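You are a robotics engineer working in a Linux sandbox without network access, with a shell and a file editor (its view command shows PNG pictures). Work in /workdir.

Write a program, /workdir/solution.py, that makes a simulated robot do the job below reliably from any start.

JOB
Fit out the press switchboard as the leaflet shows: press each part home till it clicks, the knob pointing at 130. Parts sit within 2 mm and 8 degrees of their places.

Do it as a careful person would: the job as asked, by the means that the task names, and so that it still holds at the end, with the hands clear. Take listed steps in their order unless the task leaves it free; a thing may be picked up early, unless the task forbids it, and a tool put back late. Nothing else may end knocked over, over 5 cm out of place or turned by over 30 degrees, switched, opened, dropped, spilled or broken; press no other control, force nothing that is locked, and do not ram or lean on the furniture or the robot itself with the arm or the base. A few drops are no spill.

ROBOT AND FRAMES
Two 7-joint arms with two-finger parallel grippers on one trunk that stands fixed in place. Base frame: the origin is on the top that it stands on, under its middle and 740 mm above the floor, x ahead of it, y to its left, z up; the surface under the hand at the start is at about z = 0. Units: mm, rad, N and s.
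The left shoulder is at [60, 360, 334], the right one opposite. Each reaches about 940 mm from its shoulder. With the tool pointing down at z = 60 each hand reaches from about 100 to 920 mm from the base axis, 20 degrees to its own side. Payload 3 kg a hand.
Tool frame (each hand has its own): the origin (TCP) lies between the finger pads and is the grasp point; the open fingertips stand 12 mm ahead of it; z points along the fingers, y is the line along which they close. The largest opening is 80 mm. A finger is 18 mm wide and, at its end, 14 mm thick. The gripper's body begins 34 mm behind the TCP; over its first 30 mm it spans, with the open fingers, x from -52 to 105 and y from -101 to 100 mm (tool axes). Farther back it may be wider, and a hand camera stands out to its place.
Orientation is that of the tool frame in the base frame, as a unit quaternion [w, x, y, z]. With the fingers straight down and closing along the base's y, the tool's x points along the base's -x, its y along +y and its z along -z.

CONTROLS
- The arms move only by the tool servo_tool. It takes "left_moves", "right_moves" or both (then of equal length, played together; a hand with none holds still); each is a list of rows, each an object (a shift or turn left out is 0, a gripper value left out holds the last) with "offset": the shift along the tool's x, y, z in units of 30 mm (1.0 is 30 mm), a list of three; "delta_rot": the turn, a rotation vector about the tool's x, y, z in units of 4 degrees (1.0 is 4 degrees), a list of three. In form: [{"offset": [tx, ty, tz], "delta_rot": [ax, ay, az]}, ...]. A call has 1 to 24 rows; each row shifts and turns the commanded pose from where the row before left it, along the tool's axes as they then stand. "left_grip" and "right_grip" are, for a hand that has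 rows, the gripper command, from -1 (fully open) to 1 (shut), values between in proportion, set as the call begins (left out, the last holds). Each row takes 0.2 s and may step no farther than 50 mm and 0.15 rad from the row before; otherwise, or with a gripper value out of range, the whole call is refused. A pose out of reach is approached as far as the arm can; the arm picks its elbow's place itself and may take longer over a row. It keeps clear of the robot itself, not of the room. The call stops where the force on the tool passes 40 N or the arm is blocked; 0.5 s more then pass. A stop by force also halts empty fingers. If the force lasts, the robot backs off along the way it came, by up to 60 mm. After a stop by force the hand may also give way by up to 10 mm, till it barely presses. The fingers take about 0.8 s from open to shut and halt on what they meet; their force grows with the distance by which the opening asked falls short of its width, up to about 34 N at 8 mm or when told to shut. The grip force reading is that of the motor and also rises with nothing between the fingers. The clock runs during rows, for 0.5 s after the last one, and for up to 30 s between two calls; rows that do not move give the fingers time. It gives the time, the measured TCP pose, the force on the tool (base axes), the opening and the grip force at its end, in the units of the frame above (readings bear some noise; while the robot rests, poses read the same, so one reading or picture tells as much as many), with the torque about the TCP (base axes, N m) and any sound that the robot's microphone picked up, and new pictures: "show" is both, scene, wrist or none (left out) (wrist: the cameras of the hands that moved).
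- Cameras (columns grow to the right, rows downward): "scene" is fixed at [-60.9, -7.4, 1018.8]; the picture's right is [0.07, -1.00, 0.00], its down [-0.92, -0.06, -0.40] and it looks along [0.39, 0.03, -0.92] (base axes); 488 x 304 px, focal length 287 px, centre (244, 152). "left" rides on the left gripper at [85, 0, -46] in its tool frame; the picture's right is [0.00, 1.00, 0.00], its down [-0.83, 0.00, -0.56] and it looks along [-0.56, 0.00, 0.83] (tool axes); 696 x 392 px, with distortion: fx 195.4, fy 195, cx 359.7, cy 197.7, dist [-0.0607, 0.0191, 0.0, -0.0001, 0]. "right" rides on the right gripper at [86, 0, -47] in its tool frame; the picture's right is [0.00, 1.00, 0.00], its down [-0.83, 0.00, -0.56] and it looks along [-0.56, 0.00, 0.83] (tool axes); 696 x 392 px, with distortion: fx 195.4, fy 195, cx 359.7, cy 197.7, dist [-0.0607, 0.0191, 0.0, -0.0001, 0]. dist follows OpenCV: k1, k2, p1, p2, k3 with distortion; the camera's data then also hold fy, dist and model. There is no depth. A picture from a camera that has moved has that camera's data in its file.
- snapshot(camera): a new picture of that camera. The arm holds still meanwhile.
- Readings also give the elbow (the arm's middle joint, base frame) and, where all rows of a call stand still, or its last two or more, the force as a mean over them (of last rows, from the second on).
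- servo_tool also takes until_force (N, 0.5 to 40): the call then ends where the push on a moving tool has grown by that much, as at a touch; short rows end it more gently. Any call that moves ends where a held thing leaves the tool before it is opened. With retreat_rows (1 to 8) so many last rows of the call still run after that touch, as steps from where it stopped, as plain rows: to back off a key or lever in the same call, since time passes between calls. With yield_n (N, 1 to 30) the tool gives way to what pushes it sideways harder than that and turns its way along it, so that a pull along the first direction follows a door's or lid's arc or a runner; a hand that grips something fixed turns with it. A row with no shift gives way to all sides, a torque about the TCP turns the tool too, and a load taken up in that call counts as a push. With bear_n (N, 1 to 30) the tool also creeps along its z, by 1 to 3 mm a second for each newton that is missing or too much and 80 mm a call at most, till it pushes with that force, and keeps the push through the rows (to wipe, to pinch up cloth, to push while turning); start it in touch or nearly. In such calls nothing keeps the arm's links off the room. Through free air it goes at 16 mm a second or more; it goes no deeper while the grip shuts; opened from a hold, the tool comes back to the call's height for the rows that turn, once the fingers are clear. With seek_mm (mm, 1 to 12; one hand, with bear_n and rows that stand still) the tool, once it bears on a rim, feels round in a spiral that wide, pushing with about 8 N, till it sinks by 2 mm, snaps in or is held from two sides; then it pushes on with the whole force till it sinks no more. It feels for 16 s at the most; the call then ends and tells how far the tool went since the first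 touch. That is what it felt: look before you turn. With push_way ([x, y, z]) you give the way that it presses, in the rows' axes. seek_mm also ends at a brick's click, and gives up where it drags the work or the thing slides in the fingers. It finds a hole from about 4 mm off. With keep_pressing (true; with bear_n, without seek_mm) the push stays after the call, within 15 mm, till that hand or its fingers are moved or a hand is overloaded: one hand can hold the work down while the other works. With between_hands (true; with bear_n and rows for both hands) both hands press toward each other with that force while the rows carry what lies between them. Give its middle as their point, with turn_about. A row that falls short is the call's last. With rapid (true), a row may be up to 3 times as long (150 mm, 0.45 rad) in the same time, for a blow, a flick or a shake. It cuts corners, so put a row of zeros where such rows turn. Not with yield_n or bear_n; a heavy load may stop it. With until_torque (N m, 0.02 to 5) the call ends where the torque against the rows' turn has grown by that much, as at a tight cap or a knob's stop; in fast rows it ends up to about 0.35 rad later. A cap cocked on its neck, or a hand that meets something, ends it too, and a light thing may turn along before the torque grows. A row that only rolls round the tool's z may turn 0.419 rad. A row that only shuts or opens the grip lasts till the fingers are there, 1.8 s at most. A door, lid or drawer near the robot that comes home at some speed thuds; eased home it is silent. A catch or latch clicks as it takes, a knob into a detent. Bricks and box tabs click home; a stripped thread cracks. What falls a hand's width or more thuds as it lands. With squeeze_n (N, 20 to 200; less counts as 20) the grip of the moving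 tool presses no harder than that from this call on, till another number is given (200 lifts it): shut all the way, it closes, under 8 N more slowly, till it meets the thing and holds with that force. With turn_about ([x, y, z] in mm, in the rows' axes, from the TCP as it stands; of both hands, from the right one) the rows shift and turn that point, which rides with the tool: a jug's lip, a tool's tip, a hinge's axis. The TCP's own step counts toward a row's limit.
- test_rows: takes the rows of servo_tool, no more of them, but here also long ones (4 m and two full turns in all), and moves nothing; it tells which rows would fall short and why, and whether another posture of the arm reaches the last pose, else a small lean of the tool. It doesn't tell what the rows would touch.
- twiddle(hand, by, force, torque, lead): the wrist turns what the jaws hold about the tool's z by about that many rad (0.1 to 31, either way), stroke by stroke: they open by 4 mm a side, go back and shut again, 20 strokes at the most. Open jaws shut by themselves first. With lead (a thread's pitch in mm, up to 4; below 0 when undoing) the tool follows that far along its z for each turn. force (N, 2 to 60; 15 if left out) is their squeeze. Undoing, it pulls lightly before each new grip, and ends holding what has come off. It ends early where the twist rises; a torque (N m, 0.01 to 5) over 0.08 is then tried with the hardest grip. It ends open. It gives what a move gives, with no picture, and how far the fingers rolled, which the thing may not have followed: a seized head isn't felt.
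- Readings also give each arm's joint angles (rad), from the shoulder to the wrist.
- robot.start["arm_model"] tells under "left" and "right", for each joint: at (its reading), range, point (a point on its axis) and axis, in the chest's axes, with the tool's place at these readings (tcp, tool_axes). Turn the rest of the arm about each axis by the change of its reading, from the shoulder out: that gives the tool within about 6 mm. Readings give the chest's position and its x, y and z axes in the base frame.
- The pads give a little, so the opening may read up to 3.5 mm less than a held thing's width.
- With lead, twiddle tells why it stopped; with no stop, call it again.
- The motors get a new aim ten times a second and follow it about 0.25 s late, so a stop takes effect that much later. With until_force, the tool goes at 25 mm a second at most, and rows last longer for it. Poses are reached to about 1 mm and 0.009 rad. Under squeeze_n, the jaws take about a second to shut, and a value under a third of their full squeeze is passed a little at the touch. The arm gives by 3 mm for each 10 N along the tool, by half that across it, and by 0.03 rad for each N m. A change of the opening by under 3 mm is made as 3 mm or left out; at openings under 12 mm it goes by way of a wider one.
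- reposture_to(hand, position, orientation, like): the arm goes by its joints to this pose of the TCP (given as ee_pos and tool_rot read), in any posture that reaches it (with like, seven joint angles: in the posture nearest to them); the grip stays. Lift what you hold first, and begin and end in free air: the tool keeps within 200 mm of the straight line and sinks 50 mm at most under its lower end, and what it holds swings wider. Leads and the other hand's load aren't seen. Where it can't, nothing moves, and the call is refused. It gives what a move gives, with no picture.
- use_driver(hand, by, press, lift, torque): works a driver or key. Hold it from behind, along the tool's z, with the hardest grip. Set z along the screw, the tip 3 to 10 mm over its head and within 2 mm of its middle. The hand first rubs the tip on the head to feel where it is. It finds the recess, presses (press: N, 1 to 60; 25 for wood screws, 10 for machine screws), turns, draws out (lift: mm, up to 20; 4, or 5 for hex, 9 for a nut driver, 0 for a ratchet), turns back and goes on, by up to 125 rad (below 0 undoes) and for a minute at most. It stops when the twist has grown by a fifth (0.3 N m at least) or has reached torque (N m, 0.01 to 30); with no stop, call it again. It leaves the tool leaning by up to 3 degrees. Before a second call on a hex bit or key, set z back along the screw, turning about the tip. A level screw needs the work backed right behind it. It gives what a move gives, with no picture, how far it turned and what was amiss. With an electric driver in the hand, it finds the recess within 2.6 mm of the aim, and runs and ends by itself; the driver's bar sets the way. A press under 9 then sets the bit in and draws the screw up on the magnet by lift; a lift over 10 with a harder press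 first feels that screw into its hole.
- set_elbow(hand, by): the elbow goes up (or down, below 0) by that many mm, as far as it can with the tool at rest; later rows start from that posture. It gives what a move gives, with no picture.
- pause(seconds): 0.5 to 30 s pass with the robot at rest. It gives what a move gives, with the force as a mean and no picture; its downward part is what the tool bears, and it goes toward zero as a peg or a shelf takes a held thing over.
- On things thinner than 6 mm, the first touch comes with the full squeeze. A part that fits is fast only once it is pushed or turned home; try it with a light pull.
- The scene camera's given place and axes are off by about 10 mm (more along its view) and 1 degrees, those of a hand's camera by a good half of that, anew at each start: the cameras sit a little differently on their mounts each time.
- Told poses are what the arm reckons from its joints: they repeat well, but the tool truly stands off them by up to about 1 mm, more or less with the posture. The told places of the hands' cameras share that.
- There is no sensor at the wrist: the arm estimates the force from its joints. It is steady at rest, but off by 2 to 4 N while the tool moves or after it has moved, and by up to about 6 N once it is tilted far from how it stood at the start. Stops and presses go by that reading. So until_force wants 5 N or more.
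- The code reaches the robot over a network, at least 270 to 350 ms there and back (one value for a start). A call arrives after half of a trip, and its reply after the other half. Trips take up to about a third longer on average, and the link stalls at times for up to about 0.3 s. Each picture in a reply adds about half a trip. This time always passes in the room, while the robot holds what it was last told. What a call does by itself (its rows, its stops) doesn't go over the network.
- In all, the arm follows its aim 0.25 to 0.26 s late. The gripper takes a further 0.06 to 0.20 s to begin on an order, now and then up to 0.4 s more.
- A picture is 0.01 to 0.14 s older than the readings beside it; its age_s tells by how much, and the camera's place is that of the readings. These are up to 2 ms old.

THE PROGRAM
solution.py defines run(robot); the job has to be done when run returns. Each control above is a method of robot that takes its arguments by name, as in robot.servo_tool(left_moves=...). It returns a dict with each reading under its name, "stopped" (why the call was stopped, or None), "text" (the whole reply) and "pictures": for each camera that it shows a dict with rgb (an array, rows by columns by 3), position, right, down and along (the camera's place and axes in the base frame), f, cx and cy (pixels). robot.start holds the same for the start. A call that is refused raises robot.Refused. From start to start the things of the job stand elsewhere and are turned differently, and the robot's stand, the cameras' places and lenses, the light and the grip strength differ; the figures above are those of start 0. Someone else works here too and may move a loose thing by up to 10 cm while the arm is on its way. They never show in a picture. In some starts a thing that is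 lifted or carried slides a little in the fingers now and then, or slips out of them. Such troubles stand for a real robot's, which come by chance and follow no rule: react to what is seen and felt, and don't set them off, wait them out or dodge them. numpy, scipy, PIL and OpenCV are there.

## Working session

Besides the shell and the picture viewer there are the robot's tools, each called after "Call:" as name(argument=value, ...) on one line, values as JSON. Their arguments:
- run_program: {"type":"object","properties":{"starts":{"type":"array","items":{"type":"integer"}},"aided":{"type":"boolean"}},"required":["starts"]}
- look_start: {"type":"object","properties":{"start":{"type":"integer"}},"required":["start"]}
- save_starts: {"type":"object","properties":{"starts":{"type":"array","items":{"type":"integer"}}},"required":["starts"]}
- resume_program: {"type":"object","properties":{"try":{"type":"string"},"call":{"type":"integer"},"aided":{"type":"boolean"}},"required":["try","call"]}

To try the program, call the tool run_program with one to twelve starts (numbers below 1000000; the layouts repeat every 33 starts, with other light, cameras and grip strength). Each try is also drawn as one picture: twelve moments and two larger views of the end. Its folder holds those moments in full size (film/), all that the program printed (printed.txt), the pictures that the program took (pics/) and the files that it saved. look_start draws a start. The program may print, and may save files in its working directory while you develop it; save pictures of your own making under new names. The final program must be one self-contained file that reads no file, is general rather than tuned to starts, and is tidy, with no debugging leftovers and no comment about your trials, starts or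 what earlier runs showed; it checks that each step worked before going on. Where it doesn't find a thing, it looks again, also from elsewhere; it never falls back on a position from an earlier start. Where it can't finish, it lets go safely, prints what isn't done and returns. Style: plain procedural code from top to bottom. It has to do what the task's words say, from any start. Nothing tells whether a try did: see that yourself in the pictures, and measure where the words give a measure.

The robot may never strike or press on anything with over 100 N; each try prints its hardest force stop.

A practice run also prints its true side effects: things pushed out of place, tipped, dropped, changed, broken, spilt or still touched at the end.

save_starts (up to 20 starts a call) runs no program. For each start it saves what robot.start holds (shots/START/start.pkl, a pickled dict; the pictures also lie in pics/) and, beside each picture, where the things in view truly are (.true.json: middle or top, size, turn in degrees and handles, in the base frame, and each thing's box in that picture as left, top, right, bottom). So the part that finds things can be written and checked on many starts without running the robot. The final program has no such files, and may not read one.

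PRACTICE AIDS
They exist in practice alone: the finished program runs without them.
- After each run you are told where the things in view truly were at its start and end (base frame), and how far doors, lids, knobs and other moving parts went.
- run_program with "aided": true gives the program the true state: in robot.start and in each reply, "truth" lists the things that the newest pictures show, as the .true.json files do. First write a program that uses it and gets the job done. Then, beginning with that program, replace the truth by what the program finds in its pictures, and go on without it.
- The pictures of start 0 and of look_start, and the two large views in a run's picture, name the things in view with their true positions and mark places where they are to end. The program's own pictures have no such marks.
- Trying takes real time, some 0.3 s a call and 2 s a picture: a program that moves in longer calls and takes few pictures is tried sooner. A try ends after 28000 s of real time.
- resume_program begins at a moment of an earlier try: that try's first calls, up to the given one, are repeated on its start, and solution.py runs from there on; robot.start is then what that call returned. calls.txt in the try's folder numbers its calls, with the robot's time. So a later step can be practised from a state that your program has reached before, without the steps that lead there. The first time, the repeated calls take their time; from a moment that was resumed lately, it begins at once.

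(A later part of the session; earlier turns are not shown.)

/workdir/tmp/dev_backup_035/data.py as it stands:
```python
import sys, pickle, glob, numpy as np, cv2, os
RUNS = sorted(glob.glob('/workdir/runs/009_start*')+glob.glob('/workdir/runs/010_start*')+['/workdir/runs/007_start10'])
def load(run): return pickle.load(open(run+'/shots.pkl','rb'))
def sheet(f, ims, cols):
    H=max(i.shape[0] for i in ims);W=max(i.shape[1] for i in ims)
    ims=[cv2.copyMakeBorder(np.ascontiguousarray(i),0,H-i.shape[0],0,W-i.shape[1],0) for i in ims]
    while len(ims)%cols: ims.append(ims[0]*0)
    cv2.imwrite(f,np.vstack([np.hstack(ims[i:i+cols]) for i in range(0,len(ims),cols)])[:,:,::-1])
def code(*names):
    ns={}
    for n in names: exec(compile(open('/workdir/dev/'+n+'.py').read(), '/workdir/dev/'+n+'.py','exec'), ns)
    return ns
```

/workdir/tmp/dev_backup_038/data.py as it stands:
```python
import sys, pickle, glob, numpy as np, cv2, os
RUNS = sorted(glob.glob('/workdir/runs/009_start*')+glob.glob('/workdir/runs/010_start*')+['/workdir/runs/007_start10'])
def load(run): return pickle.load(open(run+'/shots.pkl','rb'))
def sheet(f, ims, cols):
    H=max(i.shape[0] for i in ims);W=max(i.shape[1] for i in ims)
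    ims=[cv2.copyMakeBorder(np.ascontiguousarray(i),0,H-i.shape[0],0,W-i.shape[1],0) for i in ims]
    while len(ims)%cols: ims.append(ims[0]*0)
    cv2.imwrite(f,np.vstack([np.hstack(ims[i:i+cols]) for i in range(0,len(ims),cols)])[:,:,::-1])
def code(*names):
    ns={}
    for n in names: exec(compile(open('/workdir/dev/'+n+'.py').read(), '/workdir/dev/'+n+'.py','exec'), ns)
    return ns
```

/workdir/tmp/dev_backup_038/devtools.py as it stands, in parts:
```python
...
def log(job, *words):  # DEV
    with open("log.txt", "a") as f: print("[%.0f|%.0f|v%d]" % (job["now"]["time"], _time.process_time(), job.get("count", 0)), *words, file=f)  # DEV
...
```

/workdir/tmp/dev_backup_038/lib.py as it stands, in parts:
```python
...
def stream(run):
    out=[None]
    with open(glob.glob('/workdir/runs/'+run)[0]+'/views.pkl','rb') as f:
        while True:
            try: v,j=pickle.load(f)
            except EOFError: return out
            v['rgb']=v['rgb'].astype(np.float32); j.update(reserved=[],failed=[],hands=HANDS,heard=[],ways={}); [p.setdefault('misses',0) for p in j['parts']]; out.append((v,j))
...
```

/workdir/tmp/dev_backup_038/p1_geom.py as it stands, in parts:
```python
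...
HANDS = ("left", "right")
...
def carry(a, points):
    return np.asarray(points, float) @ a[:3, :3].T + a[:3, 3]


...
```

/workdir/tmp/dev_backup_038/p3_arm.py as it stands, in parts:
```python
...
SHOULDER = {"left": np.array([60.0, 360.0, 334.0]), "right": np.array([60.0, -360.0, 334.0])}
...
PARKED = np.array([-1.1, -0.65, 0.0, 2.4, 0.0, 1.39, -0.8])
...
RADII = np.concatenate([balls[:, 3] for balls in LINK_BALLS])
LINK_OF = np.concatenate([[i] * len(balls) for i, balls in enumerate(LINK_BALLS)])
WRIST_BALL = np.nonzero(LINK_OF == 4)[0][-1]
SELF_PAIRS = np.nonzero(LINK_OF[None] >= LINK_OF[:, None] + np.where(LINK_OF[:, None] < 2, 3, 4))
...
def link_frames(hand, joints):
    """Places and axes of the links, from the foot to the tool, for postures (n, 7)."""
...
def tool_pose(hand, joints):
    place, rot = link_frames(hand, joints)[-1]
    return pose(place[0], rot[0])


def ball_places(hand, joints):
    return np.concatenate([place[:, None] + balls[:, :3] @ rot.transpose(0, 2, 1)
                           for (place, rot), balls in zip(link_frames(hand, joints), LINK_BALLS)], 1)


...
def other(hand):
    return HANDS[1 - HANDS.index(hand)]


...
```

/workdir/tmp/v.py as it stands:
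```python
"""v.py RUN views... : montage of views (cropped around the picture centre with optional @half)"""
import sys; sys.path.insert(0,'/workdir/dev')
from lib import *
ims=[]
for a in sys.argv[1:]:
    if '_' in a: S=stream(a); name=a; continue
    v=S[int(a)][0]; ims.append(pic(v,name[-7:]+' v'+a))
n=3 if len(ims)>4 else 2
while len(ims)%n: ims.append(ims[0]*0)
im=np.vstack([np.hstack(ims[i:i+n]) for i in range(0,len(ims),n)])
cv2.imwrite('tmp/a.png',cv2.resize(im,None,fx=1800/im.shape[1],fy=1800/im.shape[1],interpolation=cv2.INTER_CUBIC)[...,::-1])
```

View /workdir/runs/040_start202/film.png

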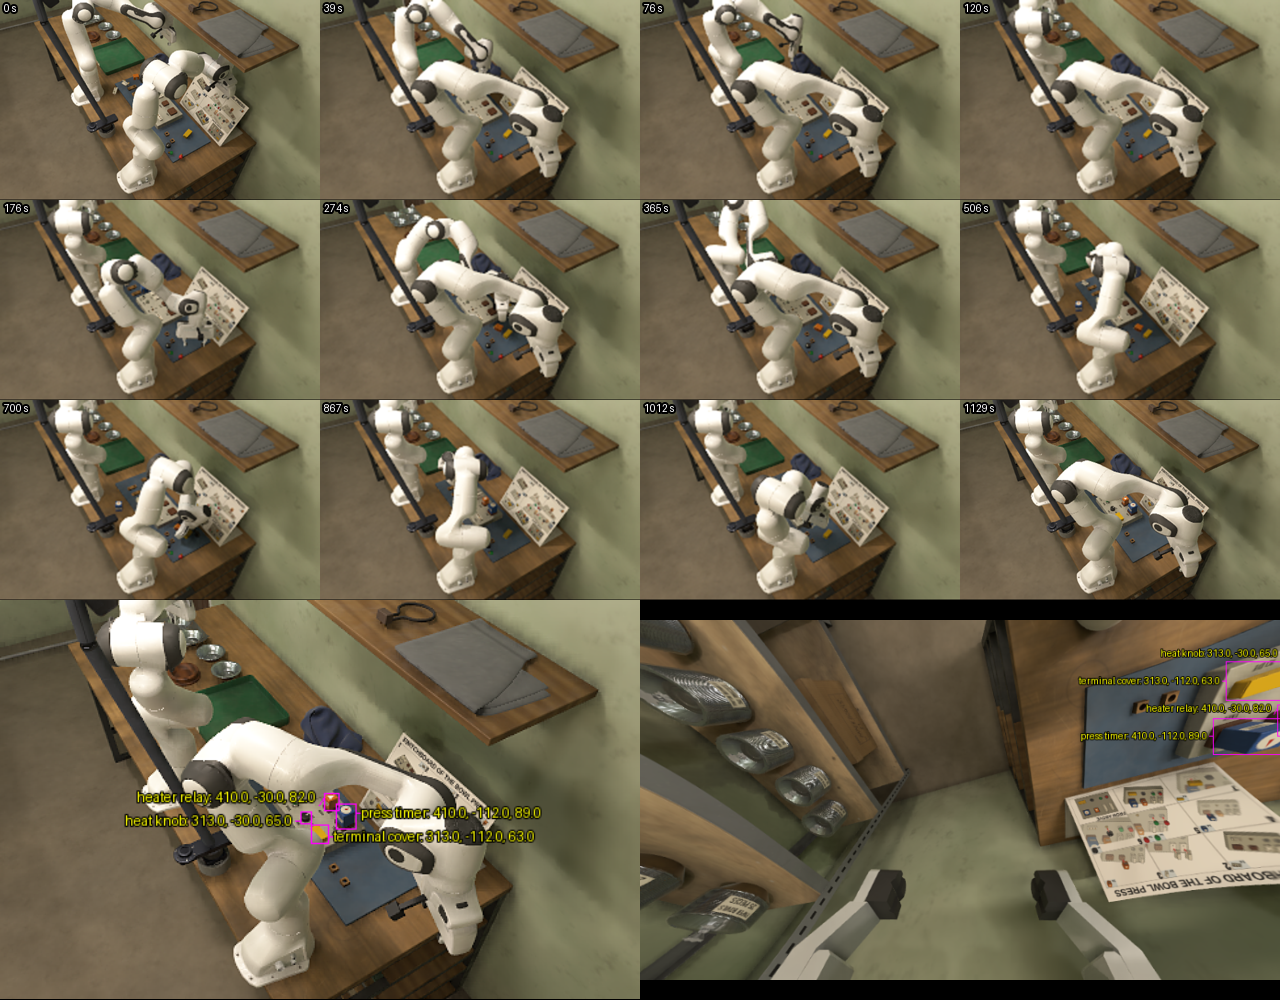

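```bash
cd /workdir; export OMP_NUM_THREADS=1 OPENBLAS_NUM_THREADS=1; tail -3 runs/040_start202/log.txt | cut -c1-80; head -12 runs/040_start207/calls.txt | cut -c1-200; python - <<'E'
import sys; sys.path.insert(0,'/workdir/dev')
from lib import *
print(len(stream('040_start202'))-1)
E
```

```text
[1115|115|v75]   touched [-0.1 -0.2  1.7] [ 0.  -0.1  0. ] [] stopped in row 12 
[1120|115|v75]     heard snap press_home seat_part
[1120|115|v75]   pressed [-0.4  0.1 -0. ] [-0.4 -0.4  0. ] ['snap'] None [-1.3, 
1 1.5 s servo_tool
2 3.7 s servo_tool
3 6.5 s reposture_to
4 8.8 s reposture_to
5 11.0 s reposture_to
6 11.3 s snapshot
7 14.1 s reposture_to
8 14.4 s snapshot
9 16.7 s reposture_to
10 17.1 s snapshot
11 20.9 s reposture_to
12 21.2 s snapshot
75
```

```bash
cd /workdir; export OMP_NUM_THREADS=1 OPENBLAS_NUM_THREADS=1; cat > tmp/b4.py <<'E'
import sys; sys.path.insert(0,'/workdir/dev')
from lib import *
ref=[];ok=[];oor=[]
for d in sorted(glob.glob('runs/03[5-9]_*'))+sorted(glob.glob('runs/040_*')):
    try: L=open(d+'/log.txt').read().split('\n')
    except: continue
    for l in L:
        m=re.search(r'\] refused (\w+) \[([^\]]*)\] \[([^\]]*)\]',l)
        if m: ref.append((m.group(1),eval(m.group(2)),eval(m.group(3))))
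        m=re.search(r'out of reach (\w+) \[([^\]]*)\]',l)
        if m: oor.append((d[5:],eval(m.group(2))[3]))
    prev=None
    for v,j in stream(d[5:])[1:]:
        ok.append((v['hand'],j['now'][v['hand']+'_joint angles']))
pickle.dump((ref,ok),open('tmp/b4.pkl','wb'))
bins=[0,2.5,2.6,2.7,2.75,2.8,2.84,2.86,2.88,2.9,2.92,2.94,2.96,3.1]
print(bins)
print('ref goal',np.histogram([r[2][3] for r in ref],bins)[0])
print('ref start',np.histogram([r[1][3] for r in ref],bins)[0])
print('ref max',np.histogram([max(r[1][3],r[2][3]) for r in ref],bins)[0])
print('at views',np.histogram([o[1][3] for o in ok],bins)[0])
import collections; print(collections.Counter(o[0] for o in oor))
E
python tmp/b4.py
```

```text
Traceback (most recent call last):
  File "/workdir/tmp/b4.py", line 13, in <module>
    for v,j in stream(d[5:])[1:]:
               ~~~~~~^^^^^^^
  File "/workdir/dev/lib.py", line 9, in stream
    with open(glob.glob('/workdir/runs/'+run)[0]+'/views.pkl','rb') as f:
         ~~~~^^^^^^^^^^^^^^^^^^^^^^^^^^^^^^^^^^^^^^^^^^^^^^^^^^^^^^
FileNotFoundError: [Errno 2] No such file or directory: '/workdir/runs/037_start47/views.pkl'
```

```bash
cd /workdir; export OMP_NUM_THREADS=1 OPENBLAS_NUM_THREADS=1; sed -i "s/03\[5-9\]_/03[568]_/" tmp/b4.py; python tmp/b4.py; python tmp/v.py 040_start202 72 73 74 75
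```

```text
[0, 2.5, 2.6, 2.7, 2.75, 2.8, 2.84, 2.86, 2.88, 2.9, 2.92, 2.94, 2.96, 3.1]
ref goal [11 13  2  7  8  5  3  7  8  3 10 10 50]
ref start [30  8 19 14  8 11  0  5  7  2  2  0 31]
ref max [ 8  2  3  7  8  7  3 10  7  5 10  9 58]
at views [1880  375  488  259  198  179   58   57   67   55   69   45  144]
Counter({'038_start81': 19, '040_start204': 15, '035_start97': 6, '040_start207': 6, '035_start109': 3, '035_start66': 3, '035_start76': 3, '036_start77': 3, '038_start84': 3, '040_start201': 3, '040_start208': 3, '036_start70': 1, '040_start202': 1})
```

View /workdir/tmp/a.png

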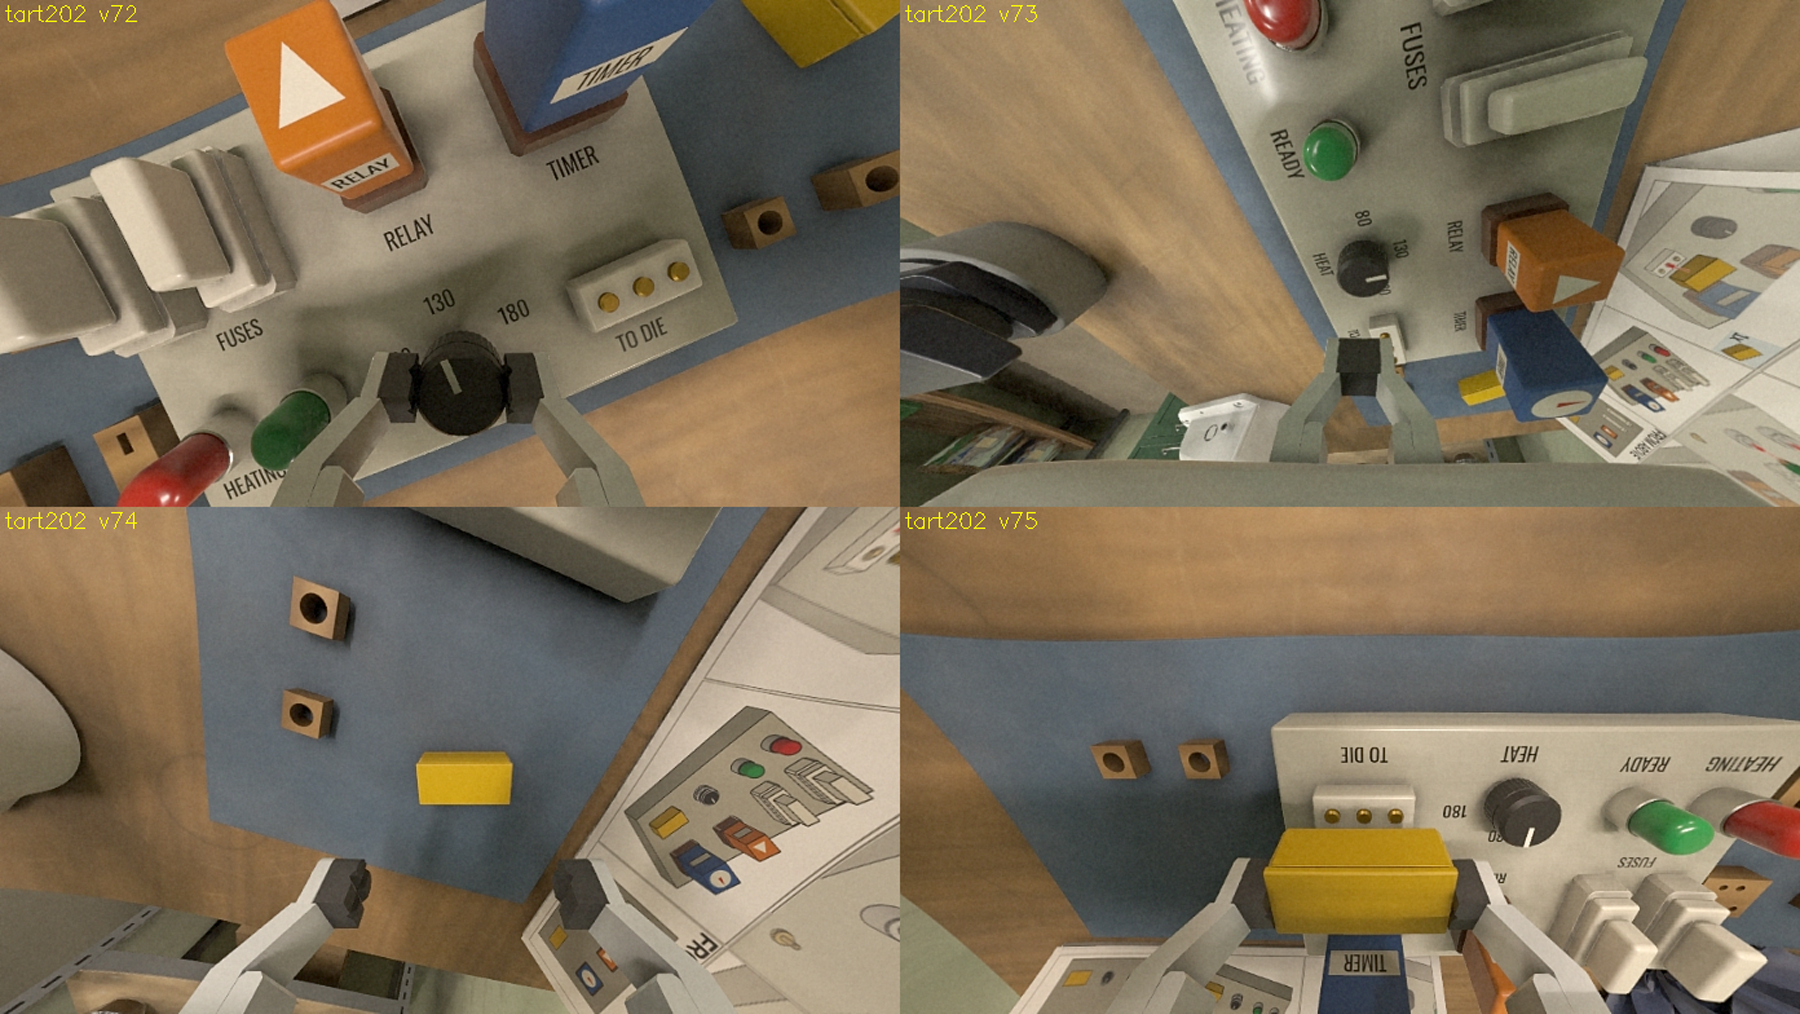

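```bash
cd /workdir; export OMP_NUM_THREADS=1 OPENBLAS_NUM_THREADS=1; cat > tmp/b5.py <<'E'
import sys; sys.path.insert(0,'/workdir/dev')
from lib import *
ref=[];ok=[]
for d in sorted(glob.glob('runs/03[0-8]_*'))+sorted(glob.glob('runs/040_*')):
    try: L=open(d+'/log.txt').read().split('\n'); S=stream(d[5:])
    except: continue
    bad=set()
    for l in L:
        m=re.search(r'v(\d+)\] refused (\w+) \[([^\]]*)\] \[([^\]]*)\]',l)
        if m: ref.append((m.group(2),eval(m.group(3)),eval(m.group(4)))); bad.add(int(m.group(1))+1)
    for k in range(1,len(S)):
        v,j=S[k]
        if k not in bad: ok.append((v['hand'],j['now'][v['hand']+'_joint angles']))
pickle.dump((ref,ok),open('tmp/b5.pkl','wb'))
E
python tmp/b5.py; cat > tmp/b6.py <<'E'
import sys; sys.path.insert(0,'/workdir/dev')
from lib import *
ref,ok=pickle.load(open('tmp/b5.pkl','rb'))
def feat(h,q):
    b=ball_places(h,np.array(q))[0]; i,j=SELF_PAIRS
    d=np.linalg.norm(b[i]-b[j],axis=1)-RADII[i]-RADII[j]; k=d.argmin()
    w=b[WRIST_BALL]
    return [d[k],LINK_OF[i[k]],LINK_OF[j[k]],q[3],np.linalg.norm(w-SHOULDER[h]),np.linalg.norm((w-SHOULDER[h])[:2]),w[2],np.linalg.norm(w[:2]),np.linalg.norm(w-SHOULDER[other(h)]),*q]
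R=np.array([feat(h,g) for h,s,g in ref if s[3]<g[3] and s[3]<2.86]); O=np.array([feat(h,q) for h,q in ok])
R=np.unique(R.round(2),axis=0)
print(len(R),len(O))
for name,c,bins in (('self',0,[0,15,22,26,30,35,40,45,50,60,200]),('q4',3,[0,2.6,2.7,2.8,2.84,2.86,2.88,2.9,2.92,2.94,2.96,3.1]),('wrist level',5,[0,180,200,210,220,230,240,250,270,300,900]),('wrist z',6,[0,150,200,230,260,290,320,350,400,900]),('trunk',7,[0,200,215,225,235,250,275,300,900])):
    print(name,bins); print('  ref',np.histogram(R[:,c],bins)[0]); print('  ok ',np.histogram(O[:,c],bins)[0])
im=np.full((700,1400,3),255,np.uint8)
for X,col in ((O,(0,160,0)),(R,(0,0,255))):
    for r in X:
        cv2.circle(im,(int((r[3]-2.4)*1000),int(690-r[0]*8)),2,col,-1)
        if r[3]>2.75: cv2.circle(im,(int(700+r[5]*1.8),int(690-r[6]*1.1)),2,col,-1)
cv2.imwrite('tmp/a.png',im)
E
python tmp/b6.py
```

```text
128 6450
self [0, 15, 22, 26, 30, 35, 40, 45, 50, 60, 200]
  ref [ 0  0  0  2  3  5  3  3 26 83]
  ok  [   0    0    7   12   12   19   30   45  226 2950]
q4 [0, 2.6, 2.7, 2.8, 2.84, 2.86, 2.88, 2.9, 2.92, 2.94, 2.96, 3.1]
  ref [ 8  2 16  8  8 13 13  5 12  6 37]
  ok  [3822  815  763  279   95   97   99   82  101   77  220]
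wrist level [0, 180, 200, 210, 220, 230, 240, 250, 270, 300, 900]
  ref [ 0  0  1  2 10 28 11 33 22 21]
  ok  [   0    0    0    4  107  165  140  287  598 5149]
wrist z [0, 150, 200, 230, 260, 290, 320, 350, 400, 900]
  ref [ 0  0  0  8  8 36 54 20  2]
  ok  [   0    0   11   39  205 1284 2375 1889  647]
trunk [0, 200, 215, 225, 235, 250, 275, 300, 900]
  ref [ 0  3  4  8 12  9  7 85]
  ok  [   0   20   43   65  301  384  582 5036]
```

View /workdir/tmp/a.png

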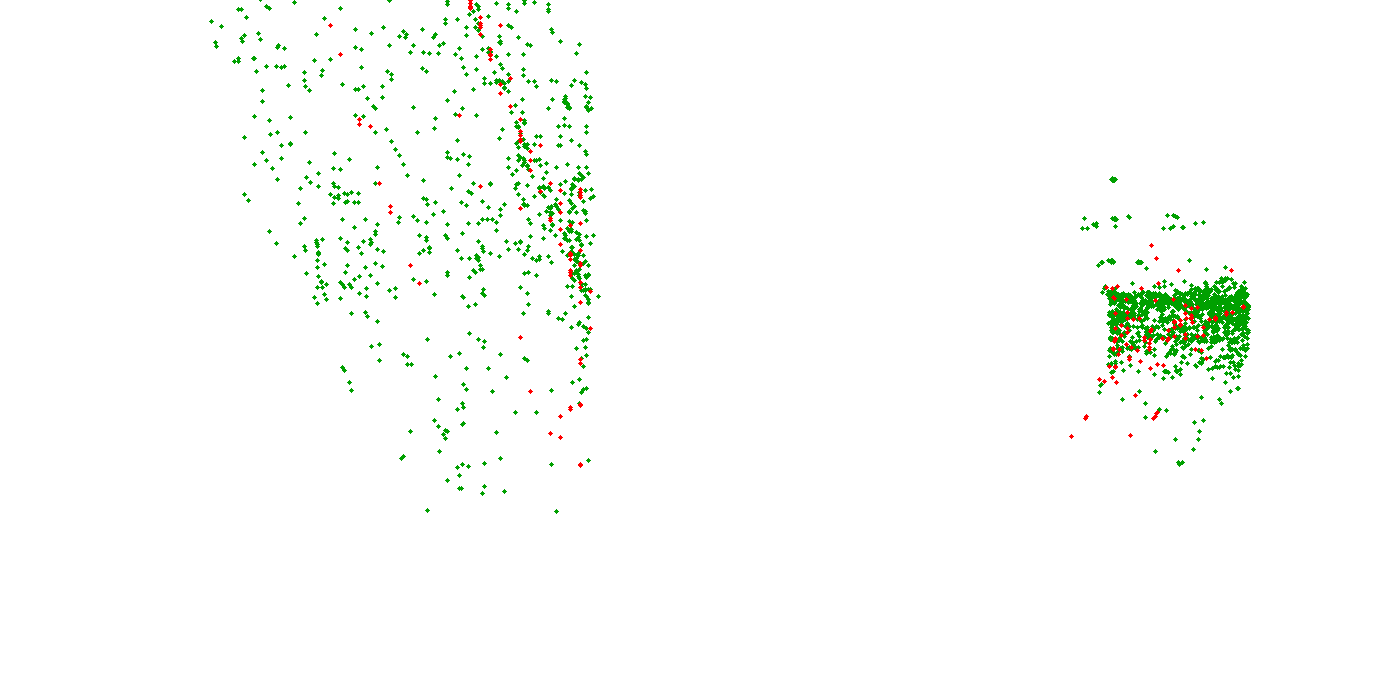

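```bash
cd /workdir; export OMP_NUM_THREADS=1 OPENBLAS_NUM_THREADS=1; cat > tmp/b7.py <<'E'
import sys; sys.path.insert(0,'/workdir/dev')
from lib import *
ref,ok=pickle.load(open('tmp/b5.pkl','rb'))
names=['q1','q2','q3','q4','q5','q6','q7','elbow z','elbow x','elbow y','wrist x','wrist y','wrist z','tool x','tool y','tool z','trunk','othersh','parked']
def feat(h,q):
    q=np.array(q); f=link_frames(h,q); s=np.sign(SHOULDER[h][1]); e,w,t=f[3][0][0],f[4][0][0],f[6][0][0]
    b=ball_places(h,q)[0]; o=ball_places(other(h),PARKED)[0]
    return [*q,e[2],e[0],e[1]*s,w[0],w[1]*s,w[2],t[0],t[1]*s,t[2],np.linalg.norm(w[:2]),np.linalg.norm(w-SHOULDER[other(h)]),(np.linalg.norm(b[:,None]-o,axis=2)-RADII[:,None]-RADII).min()]
R=np.unique(np.array([feat(h,g) for h,s,g in ref if s[3]<g[3] and s[3]<2.86]).round(2),axis=0); O=np.array([feat(h,q) for h,q in ok])
O=O[O[:,3]>2.8]; R=R[R[:,3]>2.8]
print(len(R),len(O))
best=[]
for a in range(len(names)):
    for sg in (1,-1):
        for t in np.quantile(R[:,a],np.linspace(0.02,0.98,40)):
            best.append((((R[:,a]-t)*sg>0).mean()-((O[:,a]-t)*sg>0).mean(),names[a],sg,round(t,2),((R[:,a]-t)*sg>0).sum(),((O[:,a]-t)*sg>0).sum()))
seen=set()
for b in sorted(best,reverse=True):
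    if b[1] not in seen and len(seen)<6: seen.add(b[1]); print(b)
im=np.full((700,1400,3),255,np.uint8)
for X,col in ((O,(0,160,0)),(R,(0,0,255))):
    for r in X:
        cv2.circle(im,(int(350+r[2]*120),int(690-(r[3]-2.78)*2800)),2,col,-1)
        cv2.circle(im,(int(1050+r[4]*120),int(690-(r[3]-2.78)*2800)),2,col,-1)
cv2.line(im,(350,0),(350,700),(0,0,0));cv2.line(im,(1050,0),(1050,700),(0,0,0))
cv2.imwrite('tmp/a.png',im)
E
python tmp/b7.py
```

```text
102 1037
(np.float64(0.8108325297332047), 'q5', -1, np.float64(-0.82), np.int64(95), np.int64(125))
(np.float64(0.7340083574413372), 'elbow y', 1, np.float64(425.36), np.int64(85), np.int64(103))
(np.float64(0.6695596271295403), 'q3', 1, np.float64(1.24), np.int64(80), np.int64(119))
(np.float64(0.6555769848923176), 'elbow z', -1, np.float64(625.14), np.int64(95), np.int64(286))
(np.float64(0.6179684988749599), 'q2', 1, np.float64(0.17), np.int64(77), np.int64(142))
(np.float64(0.47299903567984575), 'q1', -1, np.float64(-0.59), np.int64(75), np.int64(272))
```

View /workdir/tmp/a.png

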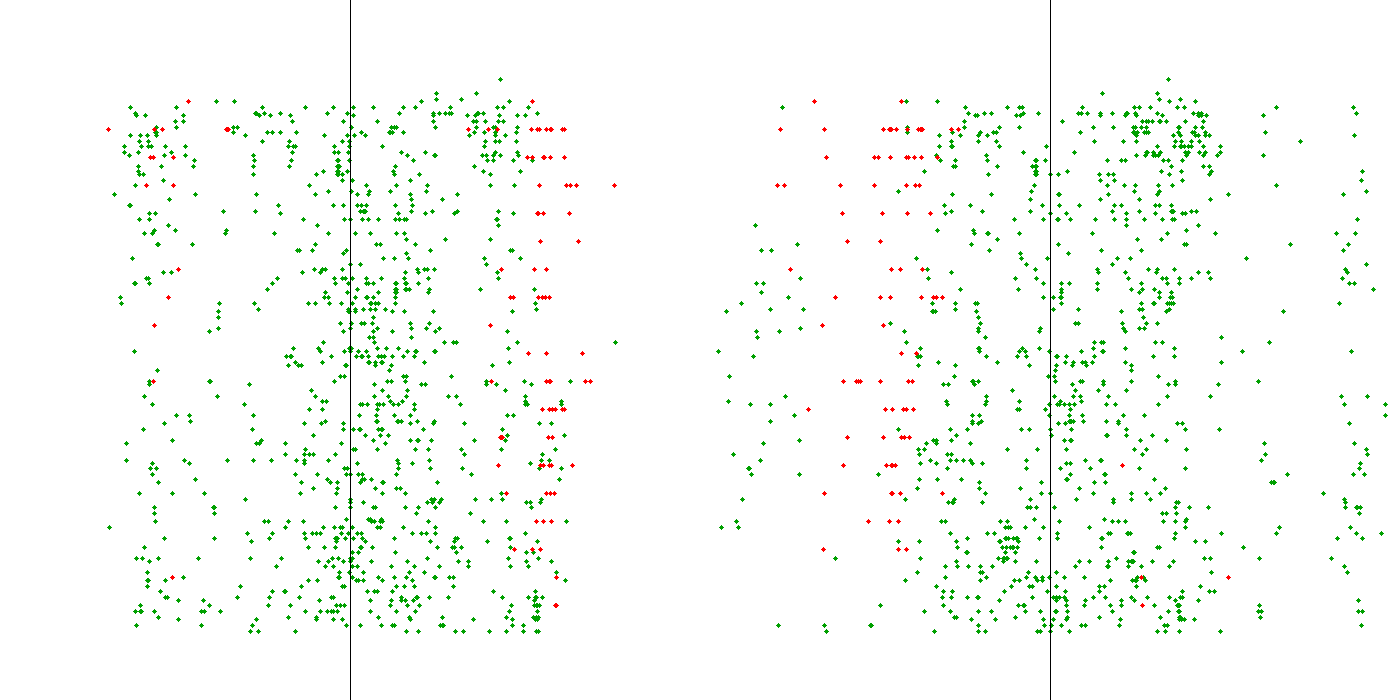

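```bash
cd /workdir; export OMP_NUM_THREADS=1 OPENBLAS_NUM_THREADS=1; cat > tmp/b8.py <<'E'
import sys; sys.path.insert(0,'/workdir/dev')
from lib import *
ref,ok=pickle.load(open('tmp/b5.pkl','rb'))
im=np.full((700,1600,3),255,np.uint8)
def rod(h,q):
    b=ball_places(h,np.array(q))[0]; i,j=SELF_PAIRS
    d=np.linalg.norm(b[i]-b[j],axis=1)-RADII[i]-RADII[j]; return d.min()
for X,col in (([(h,q) for h,q in ok],(0,160,0)),([(h,g) for h,s,g in ref if s[3]<g[3] and s[3]<2.86],(0,0,255))):
    for h,q in X:
        x0=400 if h=='left' else 1200
        cv2.circle(im,(int(x0+q[4]*125),int(690-(q[3]-2.6)*1600)),2+(col[2]>0),col,-1)
for x in (400,1200): cv2.line(im,(x,0),(x,700),(0,0,0))
for v in (2.7,2.8,2.9,3.0): cv2.putText(im,str(v),(780,int(690-(v-2.6)*1600)),0,.5,(0,0,0))
cv2.imwrite('tmp/a.png',im)
for h in HANDS: print(h,[round(rod(h,[0,0,0,2.92,q5,1,0])) for q5 in np.arange(-2.8,2.9,0.4)])
E
python tmp/b8.py
```

```text
left [87, 103, 126, 111, 88, 74, 61, 61, 61, 67, 53, 49, 56, 73, 87]
right [87, 73, 56, 49, 53, 67, 61, 61, 61, 74, 88, 111, 126, 103, 87]
```

View /workdir/tmp/a.png

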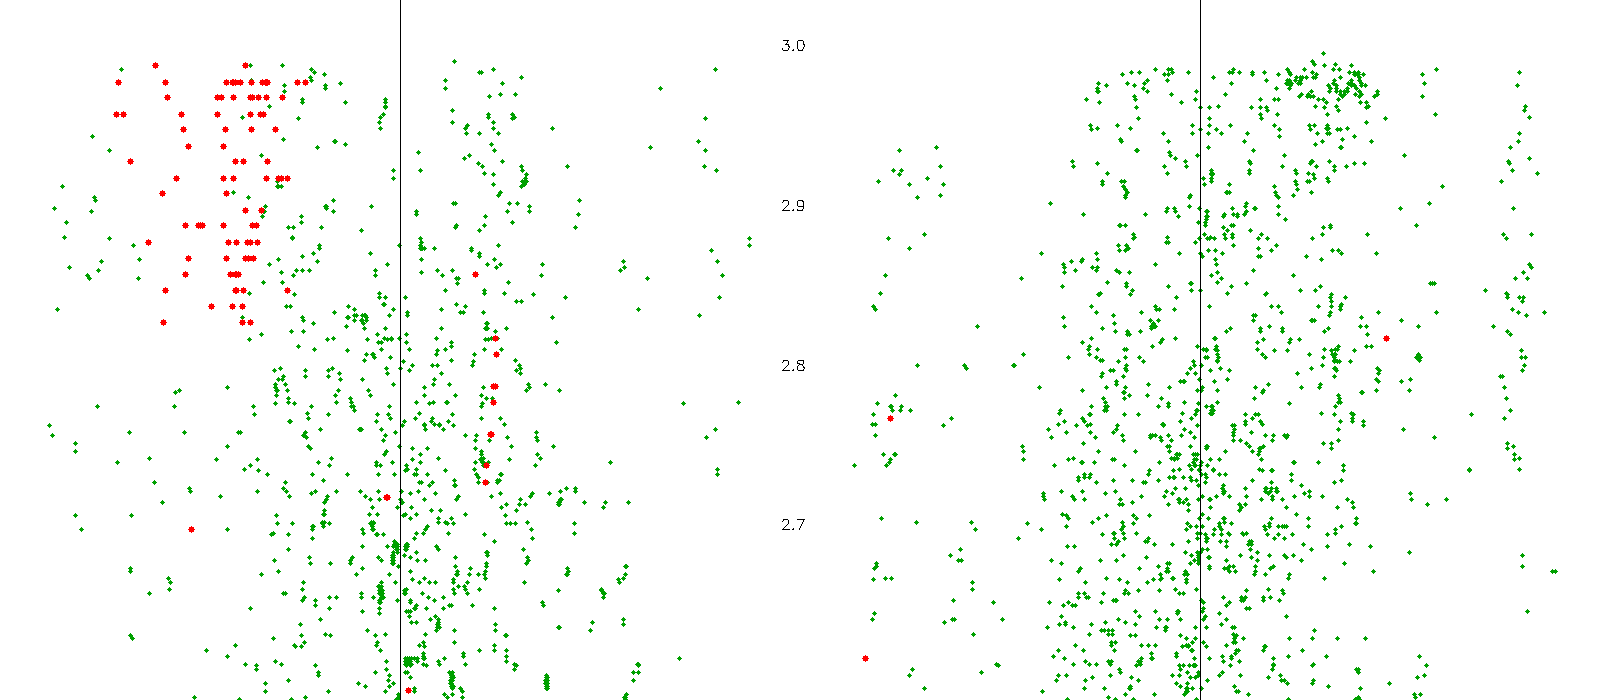

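```bash
cd /workdir; export OMP_NUM_THREADS=1 OPENBLAS_NUM_THREADS=1; ls shots | head -40 | tr '\n' ' '; cat > tmp/b9.py <<'E'
import sys; sys.path.insert(0,'/workdir/dev')
from lib import *
ims=[]
for d in sorted(glob.glob('shots/*/start.pkl'))[:40:9][:4]:
    s=pickle.load(open(d,'rb')); p=s['pictures']['scene']; sc=2
    im=cv2.resize(np.asarray(p['rgb'],np.uint8),None,fx=sc,fy=sc,interpolation=cv2.INTER_CUBIC)
    R=np.column_stack([p['right'],p['down'],p['along']])
    for h in HANDS:
        b=ball_places(h,np.array(s[h+'_joint angles']))[0]
        l=(b-p['position'])@R
        for x,r,k in zip(l,RADII,LINK_OF):
            if k==4: cv2.circle(im,(int((x[0]/x[2]*p['f']+p['cx'])*sc),int((x[1]/x[2]*p['f']+p['cy'])*sc)),int(r/x[2]*p['f']*sc),(255,0,0),1)
    ims.append(im)
cv2.imwrite('tmp/a.png',np.vstack([np.hstack(ims[:2]),np.hstack(ims[2:4])])[...,::-1] if len(ims)==4 else np.hstack(ims)[...,::-1])
E
python tmp/b9.py
```

```text
0 1 10 11 12 13 14 15 16 17 18 19 2 20 21 22 23 24 25 26 27 28 29 3 30 31 32 4 5 6 7 8 9 
```

View /workdir/tmp/a.png

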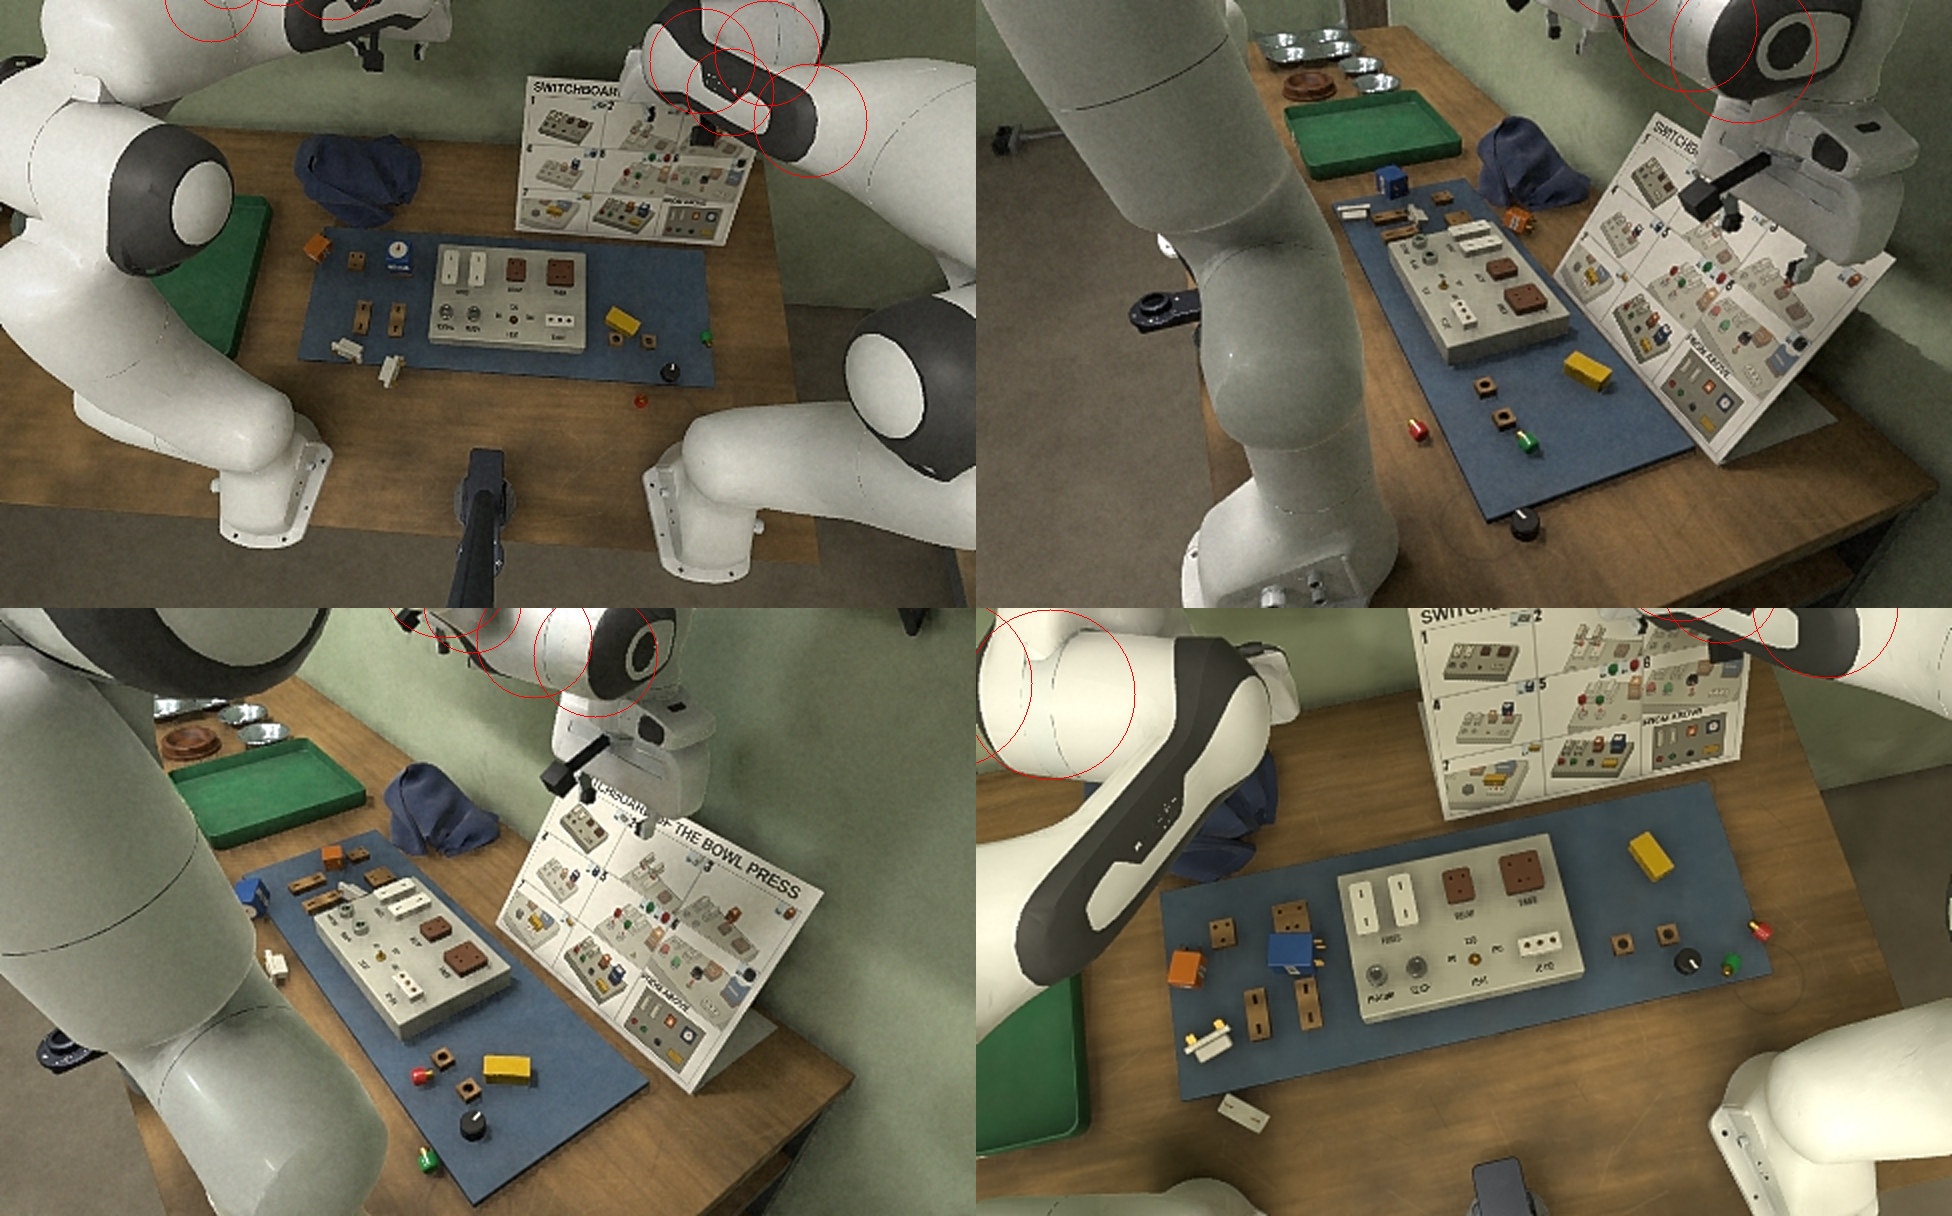

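```bash
cd /workdir; export OMP_NUM_THREADS=1 OPENBLAS_NUM_THREADS=1; cat > tmp/b9.py <<'E'
import sys; sys.path.insert(0,'/workdir/dev')
from lib import *
got={h:[] for h in HANDS}
for d in sorted(glob.glob('shots/*/start.pkl')):
    s=pickle.load(open(d,'rb')); p=s['pictures']['scene']; sc=4
    R=np.column_stack([p['right'],p['down'],p['along']])
    for h in HANDS:
        im=cv2.resize(np.asarray(p['rgb'],np.uint8),None,fx=sc,fy=sc,interpolation=cv2.INTER_CUBIC)
        T=tool_pose(h,np.array(s[h+'_joint angles']))
        l=(carry(T,[[0,65,-142],[0,-65,-142],[0,0,-120]])-p['position'])@R
        px=[(int((x[0]/x[2]*p['f']+p['cx'])*sc),int((x[1]/x[2]*p['f']+p['cy'])*sc)) for x in l]
        for c,x,col in zip(px,l,((255,0,0),(0,0,255))): cv2.circle(im,c,int(30/x[2]*p['f']*sc),col,1)
        if px[2][1]>60 and 100<px[2][0]<1850:
            o=cv2.getRectSubPix(im,(400,400),(float(px[2][0]),float(px[2][1]+40))); cv2.putText(o,h+' '+d[6:8],(5,20),0,.7,(255,255,0),2); got[h].append((px[2][1],o))
rows=[]
for h in HANDS:
    g=[o for _,o in sorted(got[h],key=lambda e:-e[0])]; print(h,len(g)); g=(g[:8:2] if len(g)>7 else g[:4]); g+=[np.zeros((400,400,3),np.uint8)]*(4-len(g)); rows.append(np.hstack(g))
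cv2.imwrite('tmp/a.png',np.vstack(rows)[...,::-1])
E
python tmp/b9.py
```

```text
left 8
right 21
```

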